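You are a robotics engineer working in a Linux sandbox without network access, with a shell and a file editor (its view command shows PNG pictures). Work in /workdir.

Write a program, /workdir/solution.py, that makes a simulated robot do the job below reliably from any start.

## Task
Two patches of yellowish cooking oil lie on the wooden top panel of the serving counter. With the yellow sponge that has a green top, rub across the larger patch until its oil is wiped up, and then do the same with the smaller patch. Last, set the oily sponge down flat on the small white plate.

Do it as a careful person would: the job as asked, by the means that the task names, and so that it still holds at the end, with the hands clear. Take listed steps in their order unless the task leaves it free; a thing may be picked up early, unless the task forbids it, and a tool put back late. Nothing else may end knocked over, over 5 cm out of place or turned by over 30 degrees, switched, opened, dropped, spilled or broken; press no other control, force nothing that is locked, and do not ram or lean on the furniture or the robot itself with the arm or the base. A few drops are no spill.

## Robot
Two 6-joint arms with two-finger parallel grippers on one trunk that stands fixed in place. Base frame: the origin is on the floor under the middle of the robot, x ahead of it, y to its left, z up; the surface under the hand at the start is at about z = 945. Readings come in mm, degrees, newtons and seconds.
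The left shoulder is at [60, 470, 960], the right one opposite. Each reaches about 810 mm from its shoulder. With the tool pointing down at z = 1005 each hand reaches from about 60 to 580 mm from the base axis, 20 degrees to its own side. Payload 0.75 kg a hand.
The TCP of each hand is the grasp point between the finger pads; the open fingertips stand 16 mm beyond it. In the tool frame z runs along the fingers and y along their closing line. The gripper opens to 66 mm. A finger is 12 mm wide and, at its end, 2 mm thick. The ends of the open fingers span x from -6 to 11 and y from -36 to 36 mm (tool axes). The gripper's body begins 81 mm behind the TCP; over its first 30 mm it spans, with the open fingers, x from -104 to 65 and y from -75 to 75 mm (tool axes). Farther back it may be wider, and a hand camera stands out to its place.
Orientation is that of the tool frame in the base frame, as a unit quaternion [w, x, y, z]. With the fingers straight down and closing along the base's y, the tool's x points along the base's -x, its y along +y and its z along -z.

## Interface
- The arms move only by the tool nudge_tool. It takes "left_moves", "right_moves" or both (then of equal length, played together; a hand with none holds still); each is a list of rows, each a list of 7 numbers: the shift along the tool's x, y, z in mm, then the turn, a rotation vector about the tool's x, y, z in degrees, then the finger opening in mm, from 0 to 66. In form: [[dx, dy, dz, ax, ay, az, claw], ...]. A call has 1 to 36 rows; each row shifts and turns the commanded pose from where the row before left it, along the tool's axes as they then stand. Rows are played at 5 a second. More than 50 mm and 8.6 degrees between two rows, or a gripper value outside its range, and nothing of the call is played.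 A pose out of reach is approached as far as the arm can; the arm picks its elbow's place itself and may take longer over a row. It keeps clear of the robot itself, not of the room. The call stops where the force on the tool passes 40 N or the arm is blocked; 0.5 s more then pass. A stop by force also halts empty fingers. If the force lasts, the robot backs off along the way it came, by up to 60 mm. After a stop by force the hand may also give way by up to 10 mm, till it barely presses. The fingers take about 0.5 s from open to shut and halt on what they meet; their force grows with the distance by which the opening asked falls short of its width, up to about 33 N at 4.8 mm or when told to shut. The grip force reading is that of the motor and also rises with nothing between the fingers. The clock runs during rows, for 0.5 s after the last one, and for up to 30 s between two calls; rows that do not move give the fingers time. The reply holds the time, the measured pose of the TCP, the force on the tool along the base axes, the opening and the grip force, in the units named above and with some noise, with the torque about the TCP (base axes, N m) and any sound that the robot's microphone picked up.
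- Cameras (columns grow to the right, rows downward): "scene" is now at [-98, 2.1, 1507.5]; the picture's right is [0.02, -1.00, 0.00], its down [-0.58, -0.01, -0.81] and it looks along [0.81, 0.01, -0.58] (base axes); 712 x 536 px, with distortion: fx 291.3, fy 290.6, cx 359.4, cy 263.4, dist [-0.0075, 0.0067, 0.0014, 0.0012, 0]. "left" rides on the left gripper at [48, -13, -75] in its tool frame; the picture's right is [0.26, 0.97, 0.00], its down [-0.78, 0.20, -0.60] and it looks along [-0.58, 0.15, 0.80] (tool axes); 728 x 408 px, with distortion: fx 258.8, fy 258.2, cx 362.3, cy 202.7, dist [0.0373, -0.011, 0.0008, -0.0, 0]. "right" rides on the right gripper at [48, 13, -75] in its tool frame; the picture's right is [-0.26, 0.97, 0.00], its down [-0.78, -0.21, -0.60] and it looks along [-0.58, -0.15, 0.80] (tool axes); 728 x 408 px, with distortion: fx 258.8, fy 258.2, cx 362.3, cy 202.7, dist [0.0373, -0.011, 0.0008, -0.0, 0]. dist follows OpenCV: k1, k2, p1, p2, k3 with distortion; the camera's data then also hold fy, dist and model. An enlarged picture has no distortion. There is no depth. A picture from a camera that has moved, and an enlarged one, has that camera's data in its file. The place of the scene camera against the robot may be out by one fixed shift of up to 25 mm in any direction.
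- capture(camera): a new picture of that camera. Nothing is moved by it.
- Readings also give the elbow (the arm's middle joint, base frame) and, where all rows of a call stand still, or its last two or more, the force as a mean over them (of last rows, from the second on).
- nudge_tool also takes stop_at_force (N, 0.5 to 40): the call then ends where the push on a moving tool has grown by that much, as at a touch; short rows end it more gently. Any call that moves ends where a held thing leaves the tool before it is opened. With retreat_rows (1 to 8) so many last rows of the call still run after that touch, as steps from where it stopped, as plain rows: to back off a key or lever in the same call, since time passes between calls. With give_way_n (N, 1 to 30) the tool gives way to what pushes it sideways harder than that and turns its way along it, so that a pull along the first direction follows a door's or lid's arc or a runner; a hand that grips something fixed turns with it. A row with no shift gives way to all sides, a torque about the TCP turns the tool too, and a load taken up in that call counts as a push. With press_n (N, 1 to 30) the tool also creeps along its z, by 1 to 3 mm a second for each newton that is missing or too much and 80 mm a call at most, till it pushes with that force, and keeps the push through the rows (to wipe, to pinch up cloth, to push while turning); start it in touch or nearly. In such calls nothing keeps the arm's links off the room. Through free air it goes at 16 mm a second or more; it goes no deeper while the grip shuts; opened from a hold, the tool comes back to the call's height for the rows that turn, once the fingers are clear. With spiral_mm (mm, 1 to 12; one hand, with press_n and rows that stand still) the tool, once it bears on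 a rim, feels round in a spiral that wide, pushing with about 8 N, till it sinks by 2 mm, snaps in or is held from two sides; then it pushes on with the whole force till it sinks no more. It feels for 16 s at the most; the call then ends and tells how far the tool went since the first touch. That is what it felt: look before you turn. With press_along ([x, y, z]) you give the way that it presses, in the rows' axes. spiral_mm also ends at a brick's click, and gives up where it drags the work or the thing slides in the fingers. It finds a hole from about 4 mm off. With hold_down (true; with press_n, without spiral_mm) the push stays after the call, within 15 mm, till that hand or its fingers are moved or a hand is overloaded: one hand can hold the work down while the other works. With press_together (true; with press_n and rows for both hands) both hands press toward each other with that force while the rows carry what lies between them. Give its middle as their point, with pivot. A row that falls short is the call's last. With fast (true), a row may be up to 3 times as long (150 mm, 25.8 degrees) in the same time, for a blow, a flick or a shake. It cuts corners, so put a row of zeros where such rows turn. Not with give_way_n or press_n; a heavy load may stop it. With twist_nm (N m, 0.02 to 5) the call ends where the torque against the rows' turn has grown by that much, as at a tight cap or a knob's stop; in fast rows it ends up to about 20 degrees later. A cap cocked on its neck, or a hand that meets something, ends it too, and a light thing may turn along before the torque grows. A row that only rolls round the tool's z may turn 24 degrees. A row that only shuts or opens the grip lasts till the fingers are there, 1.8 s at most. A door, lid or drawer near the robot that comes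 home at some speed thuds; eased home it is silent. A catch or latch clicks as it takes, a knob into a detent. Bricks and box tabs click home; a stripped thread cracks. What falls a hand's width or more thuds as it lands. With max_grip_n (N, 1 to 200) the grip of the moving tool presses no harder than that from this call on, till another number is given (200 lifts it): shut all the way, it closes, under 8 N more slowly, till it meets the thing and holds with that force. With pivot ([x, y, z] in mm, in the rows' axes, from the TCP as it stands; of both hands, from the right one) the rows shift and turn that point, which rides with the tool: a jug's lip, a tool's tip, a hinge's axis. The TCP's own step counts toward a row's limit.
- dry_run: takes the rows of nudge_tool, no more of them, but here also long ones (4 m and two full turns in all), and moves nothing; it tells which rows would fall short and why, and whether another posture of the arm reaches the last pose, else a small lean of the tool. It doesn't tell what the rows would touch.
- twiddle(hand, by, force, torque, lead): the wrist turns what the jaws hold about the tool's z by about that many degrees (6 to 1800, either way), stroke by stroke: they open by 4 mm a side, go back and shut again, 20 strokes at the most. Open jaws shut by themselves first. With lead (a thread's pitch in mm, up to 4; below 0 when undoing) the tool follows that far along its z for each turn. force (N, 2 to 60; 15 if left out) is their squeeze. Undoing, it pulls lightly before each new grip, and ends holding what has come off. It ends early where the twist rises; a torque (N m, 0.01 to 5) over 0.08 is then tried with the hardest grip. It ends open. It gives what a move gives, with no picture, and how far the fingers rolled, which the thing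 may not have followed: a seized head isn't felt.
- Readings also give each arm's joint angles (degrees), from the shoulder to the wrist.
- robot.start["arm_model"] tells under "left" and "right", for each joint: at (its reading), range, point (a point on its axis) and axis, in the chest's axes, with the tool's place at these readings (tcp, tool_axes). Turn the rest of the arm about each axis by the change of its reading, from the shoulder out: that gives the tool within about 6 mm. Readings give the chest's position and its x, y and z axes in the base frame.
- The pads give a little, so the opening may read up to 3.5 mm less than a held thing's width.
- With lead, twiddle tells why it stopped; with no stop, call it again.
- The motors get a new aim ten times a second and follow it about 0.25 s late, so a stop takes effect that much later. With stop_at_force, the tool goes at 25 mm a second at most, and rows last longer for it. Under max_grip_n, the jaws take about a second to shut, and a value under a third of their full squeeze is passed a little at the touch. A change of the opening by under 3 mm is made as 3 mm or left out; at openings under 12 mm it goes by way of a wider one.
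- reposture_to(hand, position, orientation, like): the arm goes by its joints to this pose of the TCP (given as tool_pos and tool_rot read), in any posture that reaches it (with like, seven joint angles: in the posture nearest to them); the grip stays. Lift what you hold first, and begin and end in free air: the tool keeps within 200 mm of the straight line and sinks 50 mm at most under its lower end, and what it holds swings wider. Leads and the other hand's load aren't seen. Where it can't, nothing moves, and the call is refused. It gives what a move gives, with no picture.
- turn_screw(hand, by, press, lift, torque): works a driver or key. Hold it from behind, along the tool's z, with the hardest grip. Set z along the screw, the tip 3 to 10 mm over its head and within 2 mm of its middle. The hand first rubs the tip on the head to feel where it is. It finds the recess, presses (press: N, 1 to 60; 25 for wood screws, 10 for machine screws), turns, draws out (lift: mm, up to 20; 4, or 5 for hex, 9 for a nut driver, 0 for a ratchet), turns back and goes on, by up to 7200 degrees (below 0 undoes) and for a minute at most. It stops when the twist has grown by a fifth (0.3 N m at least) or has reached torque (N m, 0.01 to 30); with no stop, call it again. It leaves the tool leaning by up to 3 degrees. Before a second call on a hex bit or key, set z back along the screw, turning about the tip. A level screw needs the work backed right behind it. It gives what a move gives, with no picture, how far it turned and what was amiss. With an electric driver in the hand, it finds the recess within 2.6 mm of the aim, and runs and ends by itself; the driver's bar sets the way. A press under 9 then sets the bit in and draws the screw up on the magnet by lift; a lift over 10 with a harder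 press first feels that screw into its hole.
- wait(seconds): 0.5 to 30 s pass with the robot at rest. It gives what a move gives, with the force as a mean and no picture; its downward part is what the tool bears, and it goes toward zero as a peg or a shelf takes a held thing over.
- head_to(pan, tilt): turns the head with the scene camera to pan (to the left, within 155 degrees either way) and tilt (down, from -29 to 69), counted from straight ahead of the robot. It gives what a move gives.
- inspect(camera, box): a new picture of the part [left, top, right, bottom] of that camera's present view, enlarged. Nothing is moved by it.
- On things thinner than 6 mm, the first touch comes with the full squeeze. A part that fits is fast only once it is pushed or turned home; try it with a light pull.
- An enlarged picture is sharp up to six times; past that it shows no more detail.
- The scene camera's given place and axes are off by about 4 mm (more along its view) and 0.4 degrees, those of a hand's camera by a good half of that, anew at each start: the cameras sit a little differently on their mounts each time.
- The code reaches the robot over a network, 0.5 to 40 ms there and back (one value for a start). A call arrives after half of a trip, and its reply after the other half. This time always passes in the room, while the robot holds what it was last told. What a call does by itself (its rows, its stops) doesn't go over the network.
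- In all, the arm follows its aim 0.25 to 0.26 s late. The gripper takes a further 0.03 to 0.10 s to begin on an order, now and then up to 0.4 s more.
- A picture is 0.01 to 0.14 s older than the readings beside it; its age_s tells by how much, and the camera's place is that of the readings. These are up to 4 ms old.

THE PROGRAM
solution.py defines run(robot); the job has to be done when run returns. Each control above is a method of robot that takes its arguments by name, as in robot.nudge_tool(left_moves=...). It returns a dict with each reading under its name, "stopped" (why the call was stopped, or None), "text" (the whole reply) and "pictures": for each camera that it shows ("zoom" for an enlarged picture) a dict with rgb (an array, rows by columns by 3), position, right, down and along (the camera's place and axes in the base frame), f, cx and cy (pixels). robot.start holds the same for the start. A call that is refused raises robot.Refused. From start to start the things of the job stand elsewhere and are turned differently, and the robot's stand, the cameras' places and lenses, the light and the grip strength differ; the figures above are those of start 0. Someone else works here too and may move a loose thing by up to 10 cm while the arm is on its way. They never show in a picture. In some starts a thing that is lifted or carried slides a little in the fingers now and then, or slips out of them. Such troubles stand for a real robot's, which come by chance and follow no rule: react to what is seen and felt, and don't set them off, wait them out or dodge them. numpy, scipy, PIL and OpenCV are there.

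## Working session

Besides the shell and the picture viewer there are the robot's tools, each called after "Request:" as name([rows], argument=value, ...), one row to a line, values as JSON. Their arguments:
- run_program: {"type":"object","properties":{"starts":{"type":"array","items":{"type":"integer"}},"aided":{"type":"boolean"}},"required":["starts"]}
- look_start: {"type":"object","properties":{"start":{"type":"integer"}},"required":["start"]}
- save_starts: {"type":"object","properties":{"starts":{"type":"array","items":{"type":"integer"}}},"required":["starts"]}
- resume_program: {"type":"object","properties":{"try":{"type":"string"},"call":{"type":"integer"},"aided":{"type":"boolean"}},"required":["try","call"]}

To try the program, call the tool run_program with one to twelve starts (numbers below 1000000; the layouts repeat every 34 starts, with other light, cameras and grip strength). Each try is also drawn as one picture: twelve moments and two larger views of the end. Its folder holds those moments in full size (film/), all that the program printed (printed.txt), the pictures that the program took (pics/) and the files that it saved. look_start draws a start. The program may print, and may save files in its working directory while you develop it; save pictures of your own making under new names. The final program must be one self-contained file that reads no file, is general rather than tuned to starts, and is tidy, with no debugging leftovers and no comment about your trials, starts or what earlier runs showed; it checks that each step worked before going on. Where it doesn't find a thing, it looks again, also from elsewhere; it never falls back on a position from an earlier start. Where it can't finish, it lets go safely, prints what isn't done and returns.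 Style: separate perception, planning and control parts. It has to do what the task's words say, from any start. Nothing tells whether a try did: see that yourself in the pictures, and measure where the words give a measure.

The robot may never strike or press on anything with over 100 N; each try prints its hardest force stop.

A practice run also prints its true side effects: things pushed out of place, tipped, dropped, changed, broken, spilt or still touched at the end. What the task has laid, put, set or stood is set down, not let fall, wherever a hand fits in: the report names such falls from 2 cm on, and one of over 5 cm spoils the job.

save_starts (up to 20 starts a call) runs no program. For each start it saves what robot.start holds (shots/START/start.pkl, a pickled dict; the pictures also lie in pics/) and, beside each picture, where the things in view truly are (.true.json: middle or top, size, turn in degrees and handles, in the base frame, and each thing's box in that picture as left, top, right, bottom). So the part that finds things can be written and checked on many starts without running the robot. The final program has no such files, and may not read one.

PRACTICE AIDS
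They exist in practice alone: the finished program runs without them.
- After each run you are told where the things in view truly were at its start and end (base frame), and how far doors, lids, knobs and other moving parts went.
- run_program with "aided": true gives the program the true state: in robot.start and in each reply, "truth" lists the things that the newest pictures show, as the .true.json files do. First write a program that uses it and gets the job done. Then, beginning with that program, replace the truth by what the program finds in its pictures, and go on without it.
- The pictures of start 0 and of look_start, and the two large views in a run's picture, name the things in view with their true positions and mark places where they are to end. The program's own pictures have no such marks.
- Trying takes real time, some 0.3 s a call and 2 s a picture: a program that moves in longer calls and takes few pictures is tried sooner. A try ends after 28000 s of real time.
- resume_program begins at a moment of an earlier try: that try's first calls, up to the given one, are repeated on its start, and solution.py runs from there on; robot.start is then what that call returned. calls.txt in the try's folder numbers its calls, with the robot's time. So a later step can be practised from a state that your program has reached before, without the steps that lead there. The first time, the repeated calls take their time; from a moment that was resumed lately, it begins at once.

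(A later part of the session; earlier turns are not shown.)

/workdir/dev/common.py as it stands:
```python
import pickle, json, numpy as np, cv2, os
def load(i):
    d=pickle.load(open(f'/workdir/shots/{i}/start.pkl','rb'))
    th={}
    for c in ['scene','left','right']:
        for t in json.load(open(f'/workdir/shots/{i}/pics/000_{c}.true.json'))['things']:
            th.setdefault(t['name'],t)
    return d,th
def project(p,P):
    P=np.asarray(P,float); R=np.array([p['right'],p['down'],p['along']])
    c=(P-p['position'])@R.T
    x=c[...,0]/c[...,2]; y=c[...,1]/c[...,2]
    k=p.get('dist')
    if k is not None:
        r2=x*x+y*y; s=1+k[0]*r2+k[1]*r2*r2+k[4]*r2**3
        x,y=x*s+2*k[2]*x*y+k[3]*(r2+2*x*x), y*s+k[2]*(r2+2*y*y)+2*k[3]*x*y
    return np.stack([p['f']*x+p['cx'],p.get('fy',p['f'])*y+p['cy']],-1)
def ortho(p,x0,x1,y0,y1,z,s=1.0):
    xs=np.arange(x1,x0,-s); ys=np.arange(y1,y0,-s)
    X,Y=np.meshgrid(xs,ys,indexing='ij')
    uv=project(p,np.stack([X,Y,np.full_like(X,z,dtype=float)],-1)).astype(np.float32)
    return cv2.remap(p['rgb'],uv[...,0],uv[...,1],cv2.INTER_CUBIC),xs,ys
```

View /workdir/dev/v.png

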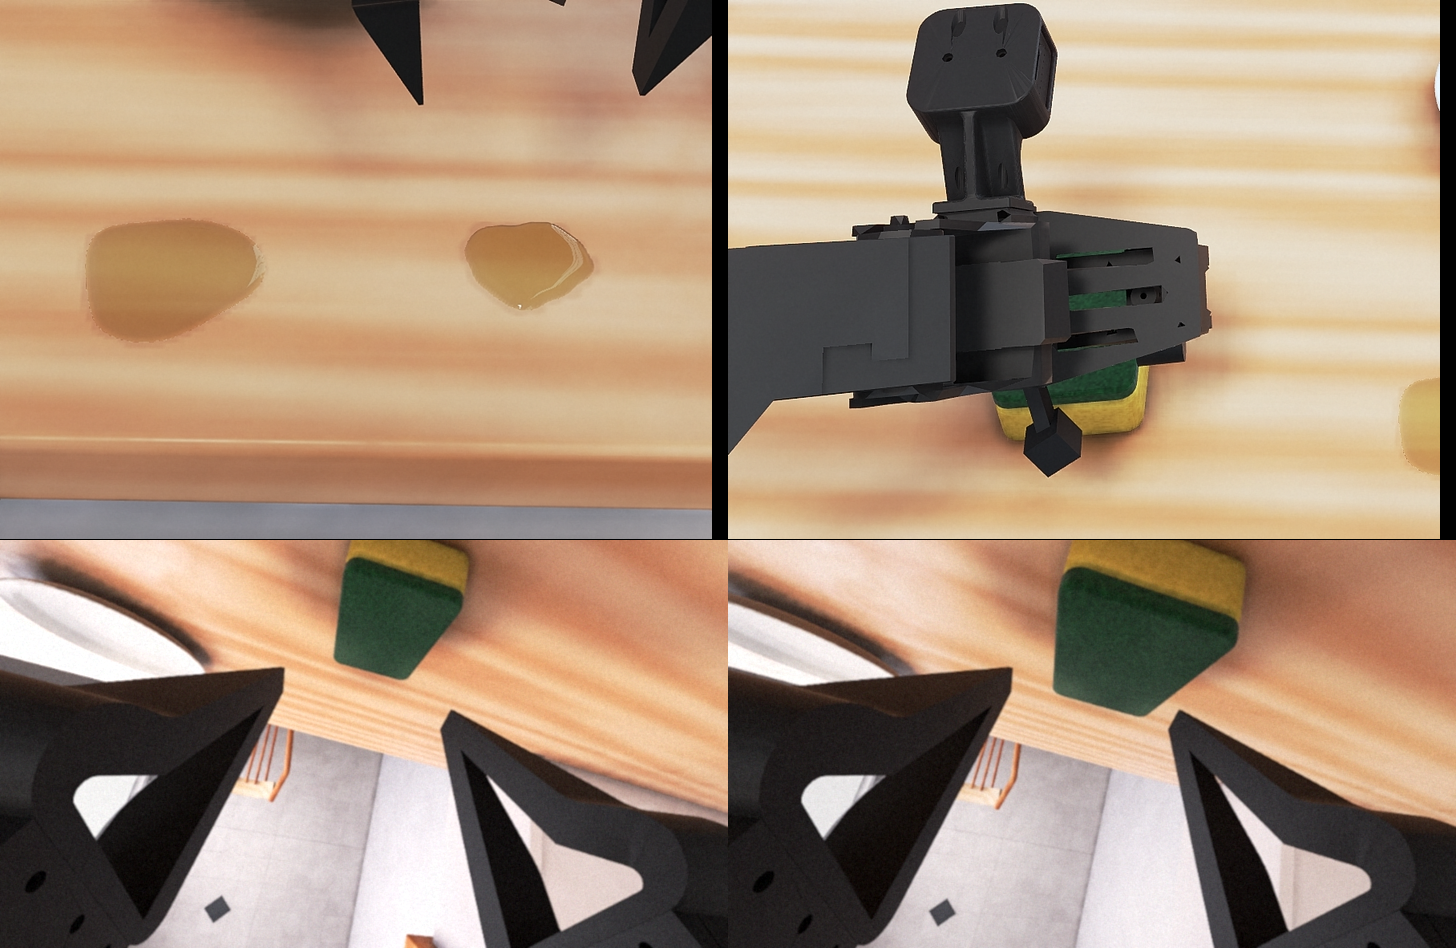

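```bash
cd /workdir/dev; cat > a2.py <<'E'
from common import *
tiles=[]
for i in range(0,16):
    d,th=load(i)
    row=[]
    for h,pts in (('left',[(283,135),(447,180)]),('right',[(280,172),(454,128)])):
        im=d['pictures'][h]['rgb']
        for (u,v) in pts:
            row.append(cv2.resize(im[v-30:v+30,u-30:u+30],None,fx=2,fy=2,interpolation=cv2.INTER_CUBIC))
    tiles.append(np.hstack(row))
    p=d['pictures']['left']; q=d['left_tool_rot']
    from scipy.spatial.transform import Rotation as Rot
    R=Rot.from_quat([q[1],q[2],q[3],q[0]]).as_matrix()
    print(i,p['f'],p['cx'],p['cy'],p['rgb'].shape,np.round(R.T@(p['position']-d['left_tool_pos']),1),np.round(R.T@p['along'],3),d['left_finger_gap'])
M=np.vstack([np.hstack(tiles[j:j+2]) for j in range(0,16,2)])
cv2.imwrite('v.png',M[...,::-1])
E
python3 a2.py
```

```text
0 258.8 362.3 202.7 (408, 728, 3) [ 46.7 -12.8 -74.5] [-0.578  0.153  0.801] 65.9
1 258.8 362.3 202.7 (408, 728, 3) [ 48.1 -13.1 -75. ] [-0.577  0.152  0.802] 66.0
2 258.8 362.3 202.7 (408, 728, 3) [ 46.3 -12.9 -74.8] [-0.576  0.153  0.803] 66.0
3 258.8 362.3 202.7 (408, 728, 3) [ 47.5 -11.4 -74.9] [-0.576  0.152  0.803] 66.0
4 258.8 362.3 202.7 (408, 728, 3) [ 48.  -13.7 -74.9] [-0.577  0.152  0.802] 66.0
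5 258.8 362.3 202.7 (408, 728, 3) [ 46.8 -12.  -74.8] [-0.577  0.153  0.803] 65.9
6 258.8 362.3 202.7 (408, 728, 3) [ 48.7 -12.4 -74.9] [-0.579  0.152  0.801] 66.1
7 258.8 362.3 202.7 (408, 728, 3) [ 47.  -13.6 -74.6] [-0.576  0.154  0.803] 65.9
8 258.8 362.3 202.7 (408, 728, 3) [ 47.1 -12.2 -74.9] [-0.576  0.153  0.803] 66.1
9 258.8 362.3 202.7 (408, 728, 3) [ 48.5 -12.  -74.7] [-0.577  0.154  0.802] 65.9
10 258.8 362.3 202.7 (408, 728, 3) [ 47.3 -11.9 -74.9] [-0.577  0.153  0.802] 66.0
11 258.8 362.3 202.7 (408, 728, 3) [ 48.  -11.9 -74.9] [-0.576  0.151  0.803] 65.9
12 258.8 362.3 202.7 (408, 728, 3) [ 48.5 -11.9 -75. ] [-0.577  0.153  0.802] 65.9
13 258.8 362.3 202.7 (408, 728, 3) [ 48.5 -12.8 -75. ] [-0.577  0.152  0.803] 66.0
14 258.8 362.3 202.7 (408, 728, 3) [ 47.2 -13.3 -74.9] [-0.576  0.152  0.803] 66.1
15 258.8 362.3 202.7 (408, 728, 3) [ 48.5 -12.8 -74.9] [-0.577  0.152  0.803] 66.0
```

View /workdir/dev/v.png

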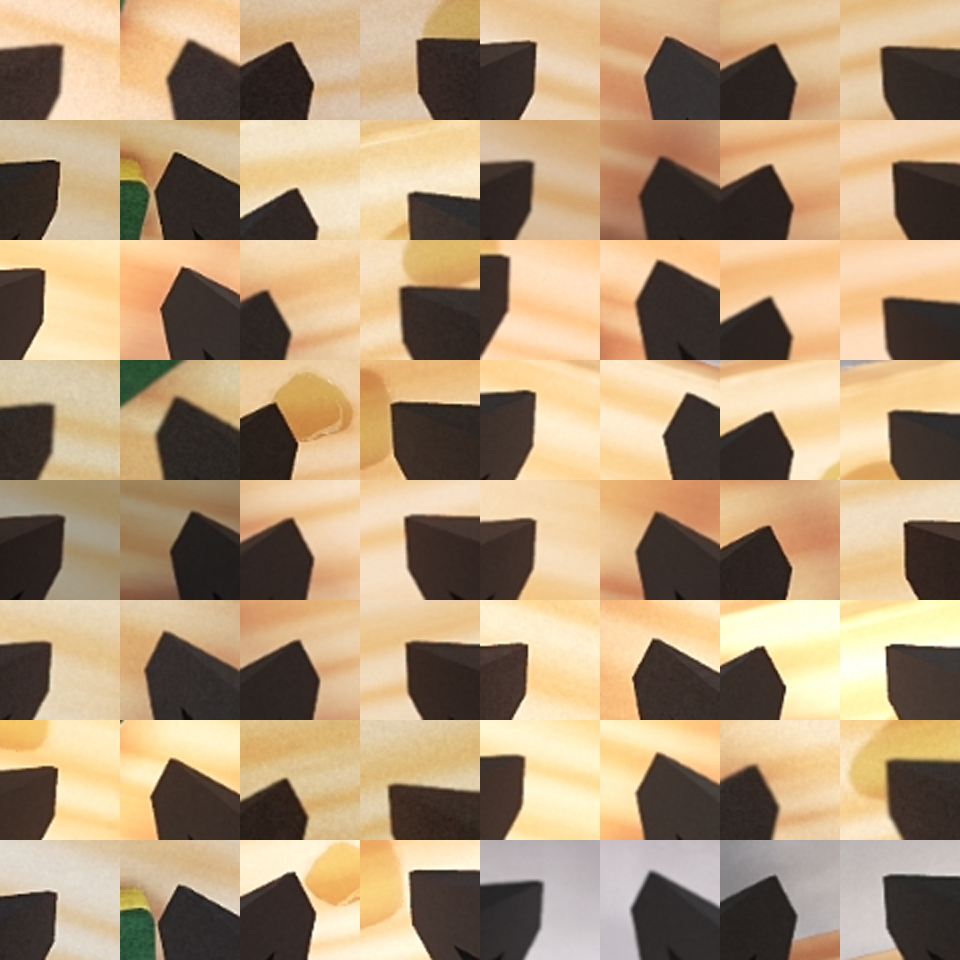

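```bash
cd /workdir/dev; cat > a3.py <<'E'
from common import *
from scipy.spatial.transform import Rotation as Rot
def corner(rgb,uv,dirn,r=26):
    u,v=int(uv[0]),int(uv[1]); k=4
    g=rgb[v-r:v+r,u-r:u+r].max(2).astype(np.float32)
    g=cv2.resize(g,None,fx=k,fy=k,interpolation=cv2.INTER_CUBIC)
    lo,hi=np.percentile(g,[8,70])
    m=(g<(lo+hi)/2).astype(np.uint8)
    n,lab,st,_=cv2.connectedComponentsWithStats(m)
    j=1+np.argmax(st[1:,4]); ys,xs=np.nonzero(lab==j)
    s=xs*dirn[0]+ys*dirn[1]; sel=s>s.max()-2
    return np.array([(xs[sel].mean()+.5)/k-.5+u-r,(ys[sel].mean()+.5)/k-.5+v-r])
res={'left':[],'right':[]}
for i in range(40):
    d,th=load(i)
    for h,pts in (('left',[((280,128),(.7,-.7)),((448,171),(-.3,-.95))]),('right',[((274,168),(.3,-.95)),((446,127),(-.7,-.7))])):
        p=d['pictures'][h]; q=d[h+'_tool_rot']; R=Rot.from_quat([q[1],q[2],q[3],q[0]]).as_matrix()
        c=R.T@(p['position']-d[h+'_tool_pos']); A=np.array([p['right'],p['down'],p['along']])@R
        uv=np.array([corner(p['rgb'],*t) for t in pts])
        K=np.array([[p['f'],0,p['cx']],[0,p['fy'],p['cy']],[0,0,1]])
        xy=cv2.undistortPoints(uv.reshape(-1,1,2),K,p['dist']).reshape(-1,2)
        rays=np.c_[xy,[1,1]]@A
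        P=c+rays*((16-c[2])/rays[:,2])[:,None]
        res[h].append(np.r_[uv.ravel(),P[:,:2].ravel(),c])
np.set_printoptions(precision=2,suppress=True,linewidth=200)
for h in res:
    a=np.array(res[h]); print(h,np.median(a,0),'\n',a.std(0)); print('sep',np.round(a[:,7]-a[:,5],1)); print('dx',np.round(a[:,6]-a[:,4],1)); print('mid',np.round((a[:,7]+a[:,5])/2,1))
E
python3 a3.py
```

```text
left [278.11 125.88 447.04 167.31   7.78 -33.     7.67  32.65  47.67 -12.65 -74.91] 
 [4.8  4.72 4.71 3.44 1.72 1.9  1.69 1.89 0.79 0.68 0.19]
sep [65.8 66.3 63.  65.7 66.6 67.8 64.7 69.8 65.6 63.9 62.5 65.3 63.2 66.3 65.3 61.6 63.  69.4 67.2 65.8 69.3 66.3 68.  64.  66.  67.4 66.2 71.3 63.7 66.8 66.6 68.  65.4 66.  65.5 70.5 66.1 64.1 64.4
 65. ]
dx [-0.5 -0.  -0.  -0.1 -0.1 -0.6 -0.3 -0.1 -0.2 -0.   0.3 -0.4 -0.2 -0.1 -0.3 -0.1  0.1 -0.2 -0.1  0.5 -0.6 -0.1 -0.2 -0.4 -0.6 -0.1 -0.1 -0.1 -0.2 -0.4  0.2  0.   0.  -0.1 -0.1 -0.1 -0.1 -0.7 -0.
 -0.3]
mid [ 1.6  0.2 -0.5  0.9 -2.4 -2.6 -0.3  1.5  2.1  0.3 -1.3 -0.6  0.2 -1.6 -0.3 -0.7 -1.5 -3.9 -3.3  1.  -2.5 -0.1  0.5  0.9 -0.   1.2  0.6  1.9  3.3 -1.4 -0.1  0.3  1.  -2.1 -1.7  1.7  0.5 -1.9 -0.4
  0.7]
right [274.71 166.29 446.48 122.71   8.52 -33.51   8.81  33.15  47.82  12.67 -74.77] 
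 [3.8  3.76 4.53 4.51 1.63 1.81 1.66 1.61 0.4  0.44 0.2 ]
sep [67.8 64.8 67.8 67.4 70.3 66.9 66.6 67.3 65.5 69.8 64.4 68.  65.5 69.4 64.7 64.  66.2 67.9 66.4 63.6 67.6 63.1 67.4 66.9 64.6 67.  64.3 65.6 67.3 65.7 67.  65.3 66.4 67.2 69.9 64.3 66.  64.4 69.4
 65. ]
dx [ 0.1  0.1  0.3  0.6  0.1  0.3  0.   0.5  0.6  0.   0.4  0.1  0.1  0.4  0.1  0.4  0.3  0.4  0.3  0.   0.1  0.2 -0.   0.2  0.1  0.1  0.1  0.   0.5  0.4 -0.1  0.5  0.   0.6 -0.   0.3  0.   0.   0.3
  0.3]
mid [ 1.8  0.4  0.2  0.5 -2.9 -0.4 -3.   0.2  0.5  1.   1.5 -0.9 -3.  -1.5  2.1  0.3 -1.6 -0.6  0.5 -1.   0.3  3.1 -1.5 -0.1 -1.5  2.7 -1.9  0.6 -0.8 -2.7  0.2 -0.2 -0.1 -1.7 -0.3 -2.7  0.4 -0.1 -0.3
  0.5]
```

```bash
cd /workdir/dev; cat > a4.py <<'E'
from common import *
from scipy.spatial.transform import Rotation as Rot
from scipy.optimize import least_squares
def loadpic(path):
    p=json.load(open(path+'.json')); p={k:(np.array(v) if isinstance(v,list) else v) for k,v in p.items()}
    p['rgb']=cv2.imread(path+'.png')[...,::-1].copy(); return p
def outline(rgb):
    f=cv2.GaussianBlur(rgb.astype(np.float32),(0,0),0.8)
    r,g,b=f[...,0],f[...,1],f[...,2]
    m=((g-r>0.05*g+2)&(g>b)).astype(np.uint8)
    m=cv2.morphologyEx(m,cv2.MORPH_OPEN,np.ones((3,3),np.uint8))
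    cs,_=cv2.findContours(m,cv2.RETR_EXTERNAL,cv2.CHAIN_APPROX_NONE)
    c=max(cs,key=cv2.contourArea)[:,0].astype(float)
    t=np.roll(c,-3,0)-np.roll(c,3,0); n=np.c_[-t[:,1],t[:,0]]; n/=np.linalg.norm(n,axis=1)[:,None]+1e-9
    o=np.round(c+4*n).astype(int); H,W=m.shape
    ok=(o[:,0]>=0)&(o[:,0]<W)&(o[:,1]>=0)&(o[:,1]<H)
    o=np.clip(o,0,[W-1,H-1]); ok&=r[o[:,1],o[:,0]]>np.median(r[m>0])*1.5+25
    return (c+0.5*n)[ok]
def slab(L,W,r,T,e):
    a=np.linspace(0,np.pi/2,7); pts=[]
    for z,ins in ((-T,0),(-e,0),(-e*.293,e*.293),(0,e)):
        for sx in(-1,1):
            for sy in(-1,1):
                pts.append(np.c_[sx*(L/2-r+(r-ins)*np.cos(a)),sy*(W/2-r+(r-ins)*np.sin(a)),np.full(7,z)])
    return np.vstack(pts)
def dist(uv,pts):
    h=uv[cv2.convexHull(uv.astype(np.float32),returnPoints=False)[:,0]]
    e=np.roll(h,-1,0)-h; n=np.c_[e[:,1],-e[:,0]]/(np.linalg.norm(e,axis=1)[:,None]+1e-9)
    return (pts@n.T-(h*n).sum(1)).max(1)
if __name__=='__main__':
  pics=[(loadpic('/workdir/runs/003_start0/pics/'+n),(356,199,6)) for n in ['000_left','034_left','037_left','038_zoom']]
  for i,h in ((2,'left'),(5,'left'),(14,'left'),(22,'left'),(28,'left'),(31,'left'),(21,'left'),(12,'left')):
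    d,th=load(i); s=th['sponge']; co=np.array(s['corners']); e1=co[1]-co[0]; e2=co[2]-co[1]; L=e1 if np.linalg.norm(e1)>np.linalg.norm(e2) else e2
    pics.append((d['pictures'][h],(*s['centre'][:2],np.degrees(np.arctan2(L[1],L[0])))))
  data=[(p,outline(p['rgb'])[::2],s) for p,s in pics]
  def one(x,sh,p,pts,s):
    R=Rot.from_rotvec(x[3:],degrees=True).as_matrix()@Rot.from_euler('z',s[2],degrees=True).as_matrix()
    return np.r_[dist(project(p,slab(sh[0],60,*sh[1:])@R.T+[s[0],s[1],977]+x[:3]),pts),x*0.01]
  sh=np.array([90,8,8,2.])
  X=[least_squares(one,np.zeros(6),args=(sh,*dd),loss='soft_l1',diff_step=None).x for dd in data]
  r=least_squares(lambda v:np.concatenate([one(v[4+6*k:10+6*k],v[:4],*dd) for k,dd in enumerate(data)]),np.r_[sh,np.ravel(X)],loss='soft_l1')
  np.set_printoptions(precision=2,suppress=True,linewidth=200)
  print(r.x[:4])
  for k,dd in enumerate(data): print(r.x[4+6*k:10+6*k],len(dd[1]),one(r.x[4+6*k:10+6*k],r.x[:4],*dd).std())
E
python3 a4.py
```

```text
[89.89  7.14  5.89  1.14]
[-5.26  6.52  5.63  0.33  4.38 -0.95] 149 0.28673300116189726
[-2.35 13.25  0.16  1.93  3.1   1.42] 179 0.3535191672128452
[ 1.48 11.38 -0.83  1.97  2.51  1.64] 241 0.3923581860731178
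[ 0.81 11.12 -0.04  2.    2.16  1.62] 311 0.35273752770311845
[-7.2   9.12 -0.01  0.02  1.87  1.46] 119 0.261636457946662
[-2.86 -7.22  4.92  0.33  0.64 -0.21] 103 0.3033948389213737
[ 3.35 -4.43  7.63  2.4  -1.29 -2.06] 116 0.30654998571350217
[ 2.72 -2.01 14.71 -1.18  1.43  0.21] 162 0.31581208693653934
[-10.1   -5.15  -0.33  -1.91   4.9   -2.13] 116 0.29938137998156084
[-7.31  3.03 10.82  0.81  0.99  2.1 ] 123 0.26674069624244867
[-7.07 -5.33 10.9  -0.06  2.98 -4.84] 151 0.2764072523525893
[ 0.84 -3.55  5.85  0.16  0.61  1.1 ] 114 0.2707080333476661
```

```bash
cd /workdir/dev; cat > a5.py <<'E'
from common import *
from scipy import ndimage as ndi
tiles=[]
for i in [0,1,8,12,15,19,23,27,31,20]:
    d,th=load(i); p=d['pictures']['scene']
    b=th['nail brush']['centre']
    im,xs,ys=ortho(p,240,540,b[1]+50,b[1]+450,945,1.5)
    f=np.log(cv2.GaussianBlur(im.astype(np.float32),(0,0),1.0)+4)
    u=f[...,0]-f[...,1]; v=f[...,1]-f[...,2]
    bg=np.stack([ndi.median_filter(f[...,k],size=(1,111),mode='reflect') for k in range(3)],-1)
    g=f-bg
    du=g[...,0]-g[...,1]; dv=g[...,1]-g[...,2]
    def show(a,lo,hi): return np.repeat((np.clip((a-lo)/(hi-lo),0,1)*255).astype(np.uint8)[...,None],3,2)
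    tiles.append(np.hstack([im,show(v-u,-.1,.6),show(dv-du,-.1,.4),show(-g[...,2],-.1,.6)]))
M=np.vstack([np.hstack(tiles[j:j+2]) for j in range(0,10,2)])
cv2.imwrite('v.png',cv2.resize(M,None,fx=.85,fy=.85,interpolation=cv2.INTER_AREA)[...,::-1])
E
python3 a5.py
```

```text
(no output)
```

View /workdir/dev/v.png

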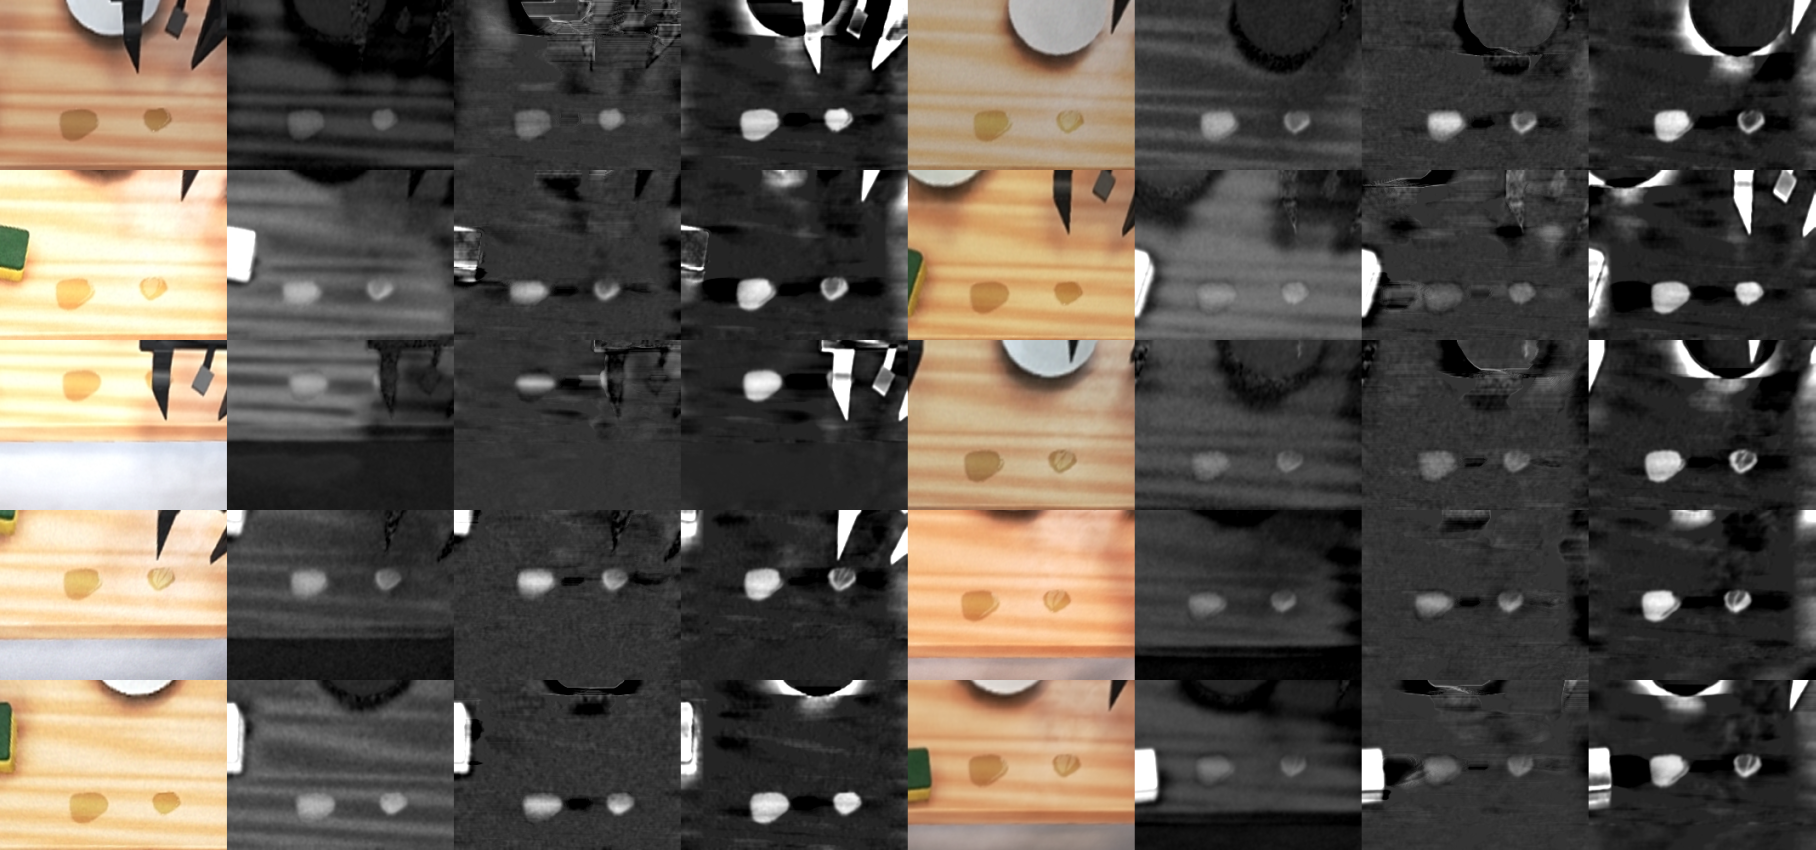

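```bash
cd /workdir/dev; cat > a6.py <<'E'
from common import *
from scipy import ndimage as ndi
from scipy.spatial.transform import Rotation as Rot
out={}
def tool(yaw,tilt):
    return Rot.from_euler('z',yaw,degrees=True).as_matrix()@Rot.from_euler('y',180-tilt,degrees=True).as_matrix()
SH={'left':np.array([60,470,960.]),'right':np.array([60,-470,960.])}
def wd(h,p,yaw,t,back=0):
    R=tool(yaw,t); d=np.array([np.cos(np.radians(yaw)),np.sin(np.radians(yaw)),0])
    return np.linalg.norm(p-back*d-200*R[:,2]-SH[h])
for i in range(34):
    d,th=load(i); p=d['pictures']['scene']
    im,xs,ys=ortho(p,240,560,-450,250,945,2)
    f=np.log(cv2.GaussianBlur(im.astype(np.float32),(0,0),1.0)+4)
    bg=np.stack([ndi.median_filter(f[...,k],size=(1,91),mode='reflect') for k in range(3)],-1)
    g=f-bg
    m=(-g[...,2]>.2)&(-g[...,2]<.9)&(2*g[...,1]-g[...,2]-g[...,0]>.04)&(g[...,0]>-.3)
    m=cv2.morphologyEx(m.astype(np.uint8),cv2.MORPH_OPEN,np.ones((9,9),np.uint8))
    n,lab,st,ce=cv2.connectedComponentsWithStats(m); k=1+np.argmax(st[1:,4])
    big=np.array([560-2*ce[k][1],250-2*ce[k][0],968]); small=big+[3,-137,0]
    s=th['sponge']; co=np.array(s['corners']); e1=co[1]-co[0]; e2=co[2]-co[1]; L=e1 if np.linalg.norm(e1)>np.linalg.norm(e2) else e2
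    yaw=np.degrees(np.arctan2(L[1],L[0])); sp=np.array([*s['centre'][:2],968]); pl=np.array([*th['small tea plate']['centre'][:2],975])
    out[i]=dict(big=big,small=small,sponge=sp,yaw=yaw,plate=pl)
    txt=f'{i:2d} big {big[:2].round()} '
    for h in SH:
        def rad(p): return np.degrees(np.arctan2(*(p-SH[h])[1::-1]))
        def need(fn):
            for t in range(0,65,5):
                if fn(t)<=590: return t
            return 99
        txt+=f'| {h[0]} sp {need(lambda t:min(wd(h,sp,yaw,t,10),wd(h,sp,yaw+180,t,10))):2d} big {need(lambda t:wd(h,big,rad(big),t,10)+10):2d} sm {need(lambda t:wd(h,small,rad(small),t,10)+10):2d} pl {need(lambda t:wd(h,pl,rad(pl),t,10)):2d} '
    print(txt)
pickle.dump(out,open('layouts.pkl','wb'))
E
python3 a6.py
```

```text
 0 big [323.  13.] | l sp  0 big  0 sm 30 pl 45 | r sp 99 big  0 sm  0 pl 25 
 1 big [ 321. -146.] | l sp  0 big 35 sm 99 pl 99 | r sp 40 big  0 sm  0 pl  0 
 2 big [382. -30.] | l sp  0 big 15 sm 50 pl 25 | r sp 55 big  0 sm  0 pl 50 
 3 big [319. -87.] | l sp  0 big 20 sm 60 pl 99 | r sp 15 big  0 sm  0 pl  5 
 4 big [ 322. -198.] | l sp 25 big 50 sm 99 pl 99 | r sp 99 big  0 sm  0 pl  0 
 5 big [373.  69.] | l sp  0 big  0 sm 20 pl 40 | r sp 99 big 20 sm  0 pl 50 
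 6 big [305. -92.] | l sp  0 big 20 sm 60 pl 50 | r sp 25 big  0 sm  0 pl 40 
 7 big [373. -41.] | l sp  0 big 15 sm 50 pl 45 | r sp 99 big  0 sm  0 pl 50 
 8 big [ 325. -181.] | l sp 25 big 45 sm 99 pl 99 | r sp  0 big  0 sm  0 pl 10 
 9 big [ 354. -188.] | l sp 99 big 50 sm 99 pl 99 | r sp  5 big  0 sm  0 pl 10 
10 big [ 313. -187.] | l sp 20 big 45 sm 99 pl 99 | r sp  0 big  0 sm  0 pl  0 
11 big [403. -86.] | l sp  0 big 30 sm 99 pl 99 | r sp 25 big  0 sm  0 pl 40 
12 big [317. 109.] | l sp  0 big  0 sm  5 pl 10 | r sp 99 big 25 sm  0 pl 99 
13 big [ 377. -198.] | l sp  0 big 55 sm 99 pl 99 | r sp 55 big  0 sm  0 pl 15 
14 big [330. -89.] | l sp  0 big 20 sm 60 pl 35 | r sp 99 big  0 sm  0 pl 40 
15 big [464.  58.] | l sp  0 big 10 sm 40 pl 99 | r sp 99 big 35 sm  5 pl 50 
16 big [429. -92.] | l sp  0 big 35 sm 99 pl 50 | r sp 25 big  0 sm  0 pl 50 
17 big [325.  17.] | l sp  0 big  0 sm 30 pl 10 | r sp 99 big  5 sm  0 pl 40 
18 big [ 367. -198.] | l sp 45 big 55 sm 99 pl 99 | r sp 10 big  0 sm  0 pl  0 
19 big [321. -81.] | l sp  0 big 20 sm 55 pl 99 | r sp 35 big  0 sm  0 pl  0 
20 big [ 383. -137.] | l sp  0 big 40 sm 99 pl 99 | r sp  0 big  0 sm  0 pl 10 
21 big [331.   8.] | l sp  0 big  0 sm 30 pl 25 | r sp 99 big  0 sm  0 pl 40 
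22 big [313.  12.] | l sp  0 big  0 sm 30 pl 20 | r sp 99 big  0 sm  0 pl 60 
23 big [412. -92.] | l sp 30 big 35 sm 99 pl 99 | r sp 99 big  0 sm  0 pl 50 
24 big [306.   8.] | l sp  0 big  0 sm 30 pl 35 | r sp 55 big  0 sm  0 pl 10 
25 big [ 317. -133.] | l sp  0 big 30 sm 99 pl 45 | r sp 55 big  0 sm  0 pl 30 
26 big [484.  76.] | l sp  0 big 10 sm 40 pl 50 | r sp 99 big 40 sm 15 pl 99 
27 big [ 375. -174.] | l sp  0 big 50 sm 99 pl 99 | r sp 99 big  0 sm  0 pl 10 
28 big [307.  11.] | l sp  0 big  0 sm 30 pl 25 | r sp 99 big  0 sm  0 pl 35 
29 big [ 367. -155.] | l sp  5 big 45 sm 99 pl 45 | r sp 40 big  0 sm  0 pl 30 
30 big [304. -80.] | l sp  0 big 15 sm 55 pl 99 | r sp 30 big  0 sm  0 pl  0 
31 big [318.  96.] | l sp  0 big  0 sm 10 pl 40 | r sp 99 big 20 sm  0 pl 45 
32 big [481.  65.] | l sp  0 big 10 sm 40 pl 55 | r sp 99 big 40 sm 10 pl 99 
33 big [359. -92.] | l sp  0 big 25 sm 99 pl 99 | r sp 25 big  0 sm  0 pl 20 
```

```bash
cd /workdir; cat > core.py <<'E'
import cv2
import numpy as np
from scipy.optimize import least_squares
from scipy.spatial.transform import Rotation

COUNTER_Z = 945.0
SPONGE_LENGTH, SPONGE_WIDTH, SPONGE_HEIGHT = 90.0, 60.0, 32.0
OPEN = 66.0
UP = np.array([0.0, 0.0, 1.0])

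def turn(vector):
    return Rotation.from_rotvec(vector, degrees=True).as_matrix()

class Pose:
    def __init__(self, position, axes=np.eye(3)):
        self.position = np.asarray(position, float)
        self.axes = np.asarray(axes, float)
    def __matmul__(self, other):
        return Pose(self.apply(other.position), self.axes @ other.axes)
    def inverse(self):
        return Pose(-self.axes.T @ self.position, self.axes.T)
    def apply(self, points):
        return np.asarray(points) @ self.axes.T + self.position
    def shifted(self, shift):
        return Pose(self.position + shift, self.axes)
    def turn_to(self, other):
        return Rotation.from_matrix(self.axes.T @ other.axes).as_rotvec(degrees=True)
    def __repr__(self):
        return f'{self.position.round(1)} ypr {Rotation.from_matrix(self.axes).as_euler("ZYX",degrees=True).round(1)}'

def level(x,y,z,yaw): return Pose([x,y,z],turn([0,0,yaw]))

class View:
    def __init__(self, picture):
        self.rgb = picture['rgb']
        self.pose = Pose(picture['position'], np.array([picture[k] for k in ('right','down','along')]).T)
        u, _, vt = np.linalg.svd(self.pose.axes)
        self.pose.axes = u @ vt
        self.focal = np.array([picture['f'], picture.get('fy', picture['f'])])
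        self.centre = np.array([picture['cx'], picture['cy']])
        self.dist = np.asarray(picture.get('dist', np.zeros(5)), float)
    def project(self, points):
        local = self.pose.inverse().apply(points)
        x, y = (local[..., k] / np.maximum(local[..., 2], 1.0) for k in (0, 1))
        k1, k2, p1, p2, _ = self.dist
        r2 = np.minimum(x * x + y * y, 4.0)
        radial = 1 + k1 * r2 + k2 * r2 * r2
        return np.stack([x * radial + 2 * p1 * x * y + p2 * (r2 + 2 * x * x),
                         y * radial + p1 * (r2 + 2 * y * y) + 2 * p2 * x * y], -1) * self.focal + self.centre
    def rays(self, pixels):
        plain = (np.asarray(pixels, float).reshape(-1, 1, 2) - self.centre) / self.focal
        plain = cv2.undistortPoints(plain, np.eye(3), self.dist).reshape(-1, 2)
        return np.c_[plain, np.ones(len(plain))] @ self.pose.axes.T
    def on_level(self, pixels, z):
        rays = self.rays(pixels)
        return self.pose.position + rays * ((z - self.pose.position[2]) / rays[:, 2:])

def pad_points():
    arc = np.radians(np.linspace(0, 90, 6)); r=7.0
    return np.vstack([np.c_[sx * (SPONGE_LENGTH / 2 - r + (r - inset) * np.cos(arc)),
                            sy * (SPONGE_WIDTH / 2 - r + (r - inset) * np.sin(arc)), np.full(6, SPONGE_HEIGHT - depth)]
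                      for depth, inset in ((6.0, 0.0), (1.0, 0.0), (0.0, 1.0)) for sx in (-1, 1) for sy in (-1, 1)])
PAD = pad_points()

def outline(rgb):
    f=cv2.GaussianBlur(rgb.astype(np.float32),(0,0),0.8)
    r,g,b=f[...,0],f[...,1],f[...,2]
    m=((g-r>0.05*g+2)&(g>b)).astype(np.uint8)
    m=cv2.morphologyEx(m,cv2.MORPH_OPEN,np.ones((3,3),np.uint8))
    cs,_=cv2.findContours(m,cv2.RETR_EXTERNAL,cv2.CHAIN_APPROX_NONE)
    c=max(cs,key=cv2.contourArea)[:,0].astype(float)
    t=np.roll(c,-3,0)-np.roll(c,3,0); n=np.c_[-t[:,1],t[:,0]]; n/=np.linalg.norm(n,axis=1)[:,None]+1e-9
    o=np.round(c+4*n).astype(int); H,W=m.shape
    ok=(o[:,0]>=0)&(o[:,0]<W)&(o[:,1]>=0)&(o[:,1]<H)
    o=np.clip(o,0,[W-1,H-1]); ok&=r[o[:,1],o[:,0]]>np.median(r[m>0])*1.5+25
    return (c+0.5*n)[ok]

def hull_distance(uv,pts):
    h=uv[cv2.convexHull(uv.astype(np.float32),returnPoints=False)[:,0]]
    e=np.roll(h,-1,0)-h; n=np.c_[e[:,1],-e[:,0]]/(np.linalg.norm(e,axis=1)[:,None]+1e-9)
    return (pts@n.T-(h*n).sum(1)).max(1)

def fit_sponge(view, guess):
    pts=outline(view.rgb); pts=pts[::max(1,len(pts)//150)]
    def pose(x): return Pose(guess.position+x[:3],turn(x[3:])@guess.axes)
    def res(x): return np.r_[hull_distance(view.project(pose(x).apply(PAD)),pts),x*[.01,.01,.05,.2,.2,.01]]
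    x=least_squares(res,np.zeros(6),loss='soft_l1').x
    return pose(x), np.sqrt(np.mean(res(x)[:-6]**2))

TIPS=np.array([[8.2,-33,16],[8.2,33,16]])
def camera_on_tool(view, tool):
    mount=tool.inverse()@view.pose
    exp=view.project(tool.apply(TIPS)); found=[]
    for k,(u,v) in enumerate(exp.round().astype(int)):
        d=view.project(tool.apply(TIPS[k]+np.array([1,-np.sign(TIPS[k,1])*.6,.6])))-exp[k]; d/=np.linalg.norm(d)
        r=26;z=4
        g=cv2.resize(view.rgb[v-r:v+r,u-r:u+r,0].astype(np.float32),None,fx=z,fy=z,interpolation=cv2.INTER_CUBIC)
        lo,hi=np.percentile(g,[5,70]); m=(g<(lo+hi)/2).astype(np.uint8)
        n,lab,st,_=cv2.connectedComponentsWithStats(m)
        ys,xs=np.nonzero(lab==1+np.argmax(st[1:,4])); s=xs*d[0]+ys*d[1]; sel=s>s.max()-2
        found.append([(xs[sel].mean()+.5)/z-.5+u-r,(ys[sel].mean()+.5)/z-.5+v-r])
    r=least_squares(lambda s:(view.project(tool.apply(TIPS-s))-found).ravel(),np.zeros(3))
    return mount.shifted(r.x), r.x, np.abs(r.fun).max()

def grip(tilt,back):
    t=np.radians(tilt)
    return Pose([-back,0,7+16*np.cos(t)+10*np.sin(t)],turn([0,180-tilt,0]))

class Arm:
    def __init__(self,robot,name):
        self.robot,self.name=robot,name; self.reading=robot.start; self.opening=OPEN
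    @property
    def pose(self):
        w,x,y,z=self.reading[self.name+'_tool_rot']
        return Pose(self.reading[self.name+'_tool_pos'],Rotation.from_quat([x,y,z,w]).as_matrix())
    def rows(self,targets,step=30.,angle=7.):
        out=[];at=self.pose
        for t in targets:
            rv=at.turn_to(t); d=t.position-at.position
            n=int(max(1,np.ceil(np.linalg.norm(d)/step),np.ceil(np.linalg.norm(rv)/angle))); R=at.axes
            for i in range(n):
                out.append([float(v) for v in (*(R.T@d/n),*(rv/n),self.opening)]); R=R@turn(rv/n)
            at=t
        return out
    def play(self,rows,**kw):
        self.reading=self.robot.nudge_tool(**{self.name+'_moves':rows},**kw); return self.reading
    def go(self,*targets,step=30.,**kw):
        rows=self.rows(targets,step)
        for k in range(0,len(rows),36): r=self.play(rows[k:k+36],**kw)
        return r
    def show(self,n):
        r=self.reading;h=self.name
        print(n,r['time_s'],self.pose.position.round(1),'F',r[h+'_contact_force'],'gap',r[h+'_finger_gap'],r[h+'_grip_force'],r['stopped'] or '',[l for l in r['text'].split('\n') if not l.startswith(('left','right','chest','head','time'))],[ (t['centre'],t['top_z']) for t in r.get('truth',[]) if t['name']=='sponge'])
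    def look(self):
        v=View(self.robot.capture(camera=self.name)['pictures'][self.name]); return v
E
cat > solution.py <<'E'
import sys; sys.path.insert(0,'/workdir')
from core import *
import pickle
def run(robot):
    np.set_printoptions(suppress=True,precision=1)
    lay=pickle.load(open('/workdir/dev/layouts.pkl','rb'))[0]
    L,R=Arm(robot,'left'),Arm(robot,'right')
    R.go(Pose([300,-470,1160],turn([0,180,0])))
    mount,sh,e=camera_on_tool(View(robot.start['pictures']['left']),L.pose); print('mount',sh,e)
    sp=level(356,199,945,6); g=grip(45,15)
    L.go((sp@g).shifted([0,0,90]))
    for h in (60,34,34,34,14,0):
        v=L.look(); m2,sh,e=camera_on_tool(v,L.pose); v.pose=L.pose@mount
        sp,rms=fit_sponge(v,sp)
        err=(sp@g).inverse()@L.pose
        print('sponge',sp,'rms %.2f'%rms,'mount',sh,'%.1f'%e,'tcp in sponge',(sp.inverse()@L.pose).position,'rot',(sp@g).turn_to(L.pose))
        L.go((sp@g).shifted(h*sp.axes[:,2]),step=10); L.show('h%d'%h)
        print('   tcp in sponge',(sp.inverse()@L.pose).position)
    v=L.look(); v.pose=L.pose@mount; sp,rms=fit_sponge(v,sp); print('sponge',sp,rms,(sp.inverse()@L.pose).position)
    L.opening=0; L.play([[0,0,0,0,0,0,0]]*2); L.show('shut')
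    v=L.look(); v.pose=L.pose@mount; sp,rms=fit_sponge(v,sp); print('sponge',sp,rms,(sp.inverse()@L.pose).position)
    g=sp.inverse()@L.pose; off=sp.position-[356,199,945]
    L.go(L.pose.shifted([0,0,60])); L.show('lift')
    v=L.look(); v.pose=L.pose@mount; s2,rms=fit_sponge(v,L.pose@g.inverse()); print('sponge',s2,rms,(s2.inverse()@L.pose).position)
    robot.inspect(camera='scene',box=[320,315,450,400])
    def at(x,y,h): return level(x+off[0],y+off[1],945+off[2]+h,-55)@g
    for k in range(3):
        L.go(at(300,13,50)); L.show('over')
        L.go(at(300,13,8),step=10); L.show('near')
        down=[float(v) for v in L.pose.axes.T@-UP]
        L.play([[0,0,0,0,0,0,0]]*10,press_n=5,press_along=down); L.show('press')
        v=L.look(); v.pose=L.pose@mount; s2,rms=fit_sponge(v,L.pose@g.inverse()); print('sponge',s2,rms,(s2.inverse()@L.pose).position)
        p=L.pose
        L.go(*[p.shifted([80,0,0]),p,p.shifted([80,0,0])][:1+k],step=12,press_n=5,press_along=down); L.show('stroke')
        L.go(L.pose.shifted([0,0,60])); L.show('lift')
        L.go(at(330,230,90)); L.show('aside')
        robot.inspect(camera='scene',box=[320,315,450,400])
E
```

```text
(no output)
```

Request:
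run_program(starts=[0], aided=true)

```text
start 0: the program ran to its end; ended at 54 s after 44 calls; force stops 0; side effects: sponge is still touched; sponge doesn't lie flat; picture: runs/004_start0/film.png
truly, at the start (base frame, mm): sponge middle [356.0, 199.0, 961.0]; small tea plate middle [543.0, -51.0, 955.0], turned -113.0 degrees; nail brush middle [500.0, -300.0, 962.0], turned -90.0 degrees
truly, at the end (base frame, mm): sponge middle [342.0, 191.0, 1063.0]; small tea plate middle [543.0, -51.0, 955.0], turned -113.0 degrees; nail brush middle [500.0, -300.0, 962.0], turned -90.0 degrees
2.4 205.6 969.4] F [-0.4, -4.2, 7.4] gap 17.6 28.7  [] [([357.0, 198.0, 962.0], 978.0)]
sponge [332.4 181.3 948.7] ypr [18.8  5.5  1.3] 1.0091551115650672 [15.2 20.2 21.9]
lift 14.1 [ 341.8  205.1 1012.8] F [0.0, -0.3, -8.6] gap 16.4 30.6  [] [([357.0, 198.0, 1002.0], 1021.0)]
sponge [400.4 222.3 970.2] ypr [ 47.4  -0.  -23.5] 3.1766799608914056 [-52.3  11.8  51.6]
over 17.4 [ 299.3   -2.3 1032.4] F [-6.8, 11.7, -1.7] gap 15.6 33.1  [] [([303.0, -28.0, 1027.0], 1049.0)]
near 19.1 [304.3  -8.9 987. ] F [0.8, -1.8, 7.5] gap 15.6 33.2  [] [([307.0, -35.0, 982.0], 1004.0)]
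press 21.6 [304.8 -10.2 972.9] F [-0.3, -3.3, 7.9] gap 15.6 33.0  [] [([307.0, -36.0, 968.0], 990.0)]
sponge [343.  -70.2 936.7] ypr [-26.2  -6.  -26.6] 6.218199313066533 [-56.6  14.1  54.4]
stroke 23.6 [373.7 -16.  965.5] F [-15.0, 7.8, 7.8] gap 16.4 32.7  [] [([378.0, -38.0, 962.0], 981.0)]
lift 24.5 [384.   -9.8 986.2] F [-1.0, -0.8, -9.6] gap 15.6 33.1  [] [([389.0, -34.0, 980.0], 1000.0)]
aside 26.6 [ 331.8  210.1 1073.2] F [9.9, -9.0, 2.6] gap 15.6 33.1  [] [([341.0, 190.0, 1064.0], 1086.0)]
over 28.8 [ 299.1   -0.5 1022.2] F [-6.1, 12.7, -4.2] gap 15.6 33.1  [] [([303.0, -26.0, 1016.0], 1038.0)]
near 30.3 [303.3  -9.6 984.7] F [0.7, -3.1, 7.7] gap 15.6 33.3  [] [([306.0, -35.0, 979.0], 1001.0)]
press 32.8 [303.9 -10.1 973.3] F [0.6, -2.0, 9.6] gap 15.6 33.1  [] [([307.0, -36.0, 968.0], 990.0)]
sponge [338.5 -65.4 936.3] ypr [-28.1  -6.2 -22.2] 4.213956771701145 [-52.2  13.8  52. ]
stroke 36.3 [319.   -7.8 963. ] F [14.1, -11.4, 10.8] gap 16.8 32.8  [] [([322.0, -34.0, 963.0], 986.0)]
lift 37.3 [305.3  -8.9 989.7] F [1.2, 0.3, -9.1] gap 15.6 33.3  [] [([309.0, -34.0, 985.0], 1005.0)]
aside 39.4 [ 332.1  209.  1068.1] F [9.9, -8.4, 3.4] gap 15.6 32.8  [] [([341.0, 189.0, 1059.0], 1081.0)]
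over 41.6 [ 300.9    1.  1024.5] F [-5.2, 13.9, -3.6] gap 15.6 32.8  [] [([304.0, -24.0, 1019.0], 1041.0)]
near 43.1 [301.5  -8.5 985.4] F [0.5, -2.8, 6.6] gap 15.6 33.0  [] [([304.0, -34.0, 980.0], 1001.0)]
press 45.7 [302.4  -9.3 972.4] F [3.3, -2.6, 8.8] gap 15.6 33.0  [] [([305.0, -35.0, 968.0], 989.0)]
sponge [338.1 -61.2 936. ] ypr [-27.   -7.5 -17.5] 3.3807201225686927 [-50.2  15.7  50.4]
stroke 50.4 [368.9 -17.9 964.3] F [-15.5, 8.0, 9.4] gap 16.8 32.8  [] [([373.0, -41.0, 962.0], 980.0)]
lift 51.4 [381.  -11.2 983.5] F [-0.1, -0.5, -10.1] gap 15.6 32.4  [] [([387.0, -35.0, 977.0], 996.0)]
aside 53.7 [ 332.4  210.7 1071.9] F [9.4, -8.3, 3.2] gap 15.6 33.1  [] [([342.0, 191.0, 1063.0], 1084.0)]
```

```bash
cd /workdir; head -22 runs/004_start0/printed.txt | cut -c1-220; cat > dev/mont.py <<'E'
import sys,cv2,numpy as np,glob
def mont(files,cols,w,out='/workdir/dev/v.png'):
    ims=[]
    for f in files:
        i=cv2.imread(f); i=cv2.resize(i,(w,int(i.shape[0]*w/i.shape[1])),interpolation=cv2.INTER_AREA)
        cv2.putText(i,f.split('/')[-3][-9:]+' '+f.split('/')[-1][:-4],(3,14),0,.45,(255,0,0),1); ims.append(i)
    rows=[]
    for k in range(0,len(ims),cols):
        r=ims[k:k+cols]; h=max(i.shape[0] for i in r); o=np.zeros((h,w*cols,3),np.uint8)
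        for j,i in enumerate(r): o[:i.shape[0],j*w:(j+1)*w]=i
        rows.append(o)
    cv2.imwrite(out,np.vstack(rows))
if __name__=='__main__': mont(sys.argv[3:],int(sys.argv[1]),int(sys.argv[2]))
E
python3 dev/mont.py 4 420 $(ls runs/004_start0/pics/*_left.png | sed -n '2p;5p;7,11p') runs/004_start0/pics/*zoom.png
```

```text
mount [ 1.9 -1.6 -0.2] 0.6813794032431986
sponge [353.8 211.3 946.5] ypr [8.2 3.7 2.5] rms 0.30 mount [ 1.4 -1.6 -0.6] 0.4 tcp in sponge [-21.3  -9.9 108.7] rot [ 2.1 -3.2  0.3]
h60 6.3 [ 344.5  206.8 1037.6] F [2.8, -9.6, 4.2] gap 65.9 0.1  [] [([356.0, 199.0, 961.0], 977.0)]
   tcp in sponge [-15.7   0.8  90.3]
sponge [353.1 210.7 945.2] ypr [7.9 3.6 2.2] rms 0.28 mount [ 1.5 -1.5 -0.1] 0.5 tcp in sponge [-14.8   0.8  91.7] rot [ 0.6 -0.6 -0.6]
h34 7.6 [ 342.1  209.1 1010.8] F [0.3, -2.4, 6.2] gap 65.9 0.0  [] [([356.0, 199.0, 961.0], 977.0)]
   tcp in sponge [-15.2   2.4  64.8]
sponge [354.3 210.3 944.1] ypr [7.8 2.5 2.2] rms 0.34 mount [ 1.5 -1.3 -0.3] 0.7 tcp in sponge [-15.1   3.   66.1] rot [ 0.8  1.  -0.5]
h34 8.4 [ 343.1  206.5 1003.6] F [0.5, -1.1, 5.5] gap 65.9 0.0  [] [([356.0, 199.0, 961.0], 977.0)]
   tcp in sponge [-14.2   0.1  59. ]
sponge [355.1 210.2 943.7] ypr [8.  2.2 2.5] rms 0.43 mount [ 1.7 -1.2 -0.4] 0.6 tcp in sponge [-14.7   0.5  59.4] rot [ 0.3  0.4 -0.3]
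h34 9.1 [ 342.6  206.3 1001.6] F [-0.4, 3.8, 0.9] gap 65.9 0.1  [] [([356.0, 199.0, 961.0], 977.0)]
   tcp in sponge [-15.1   0.3  57.4]
sponge [354.9 210.1 944.1] ypr [8.  2.3 2.5] rms 0.42 mount [ 1.5 -1.3 -0.6] 0.5 tcp in sponge [-15.    0.5  57. ] rot [-0.2  0.1 -0. ]
h14 10.1 [342.2 206.7 986.5] F [2.0, -1.4, 7.3] gap 65.9 0.1  [] [([356.0, 199.0, 961.0], 977.0)]
   tcp in sponge [-14.7   0.3  41.9]
sponge [356.  209.4 942.7] ypr [7.9 2.1 2.3] rms 0.43 mount [ -0.1  -3.  -31. ] 3.2 tcp in sponge [-15.6   0.9  43.3] rot [-0.4 -0.2  0.2]
h0 11.0 [341.4 205.6 969.6] F [0.9, -1.9, 6.8] gap 65.9 0.1  [] [([356.0, 199.0, 961.0], 977.0)]
   tcp in sponge [-15.9  -0.7  26.4]
sponge [357.5 208.9 942. ] ypr [8.  1.7 2.3] 0.8087191264029894 [-17.2   0.1  27.1]
shut 12.9 [342.4 205.6 969.4] F [-0.4, -4.2, 7.4] gap 17.6 28.7  [] [([357.0, 198.0, 962.0], 978.0)]
sponge [332.4 181.3 948.7] ypr [18.8  5.5  1.3] 1.0091551115650672 [15.2 20.2 21.9]
```

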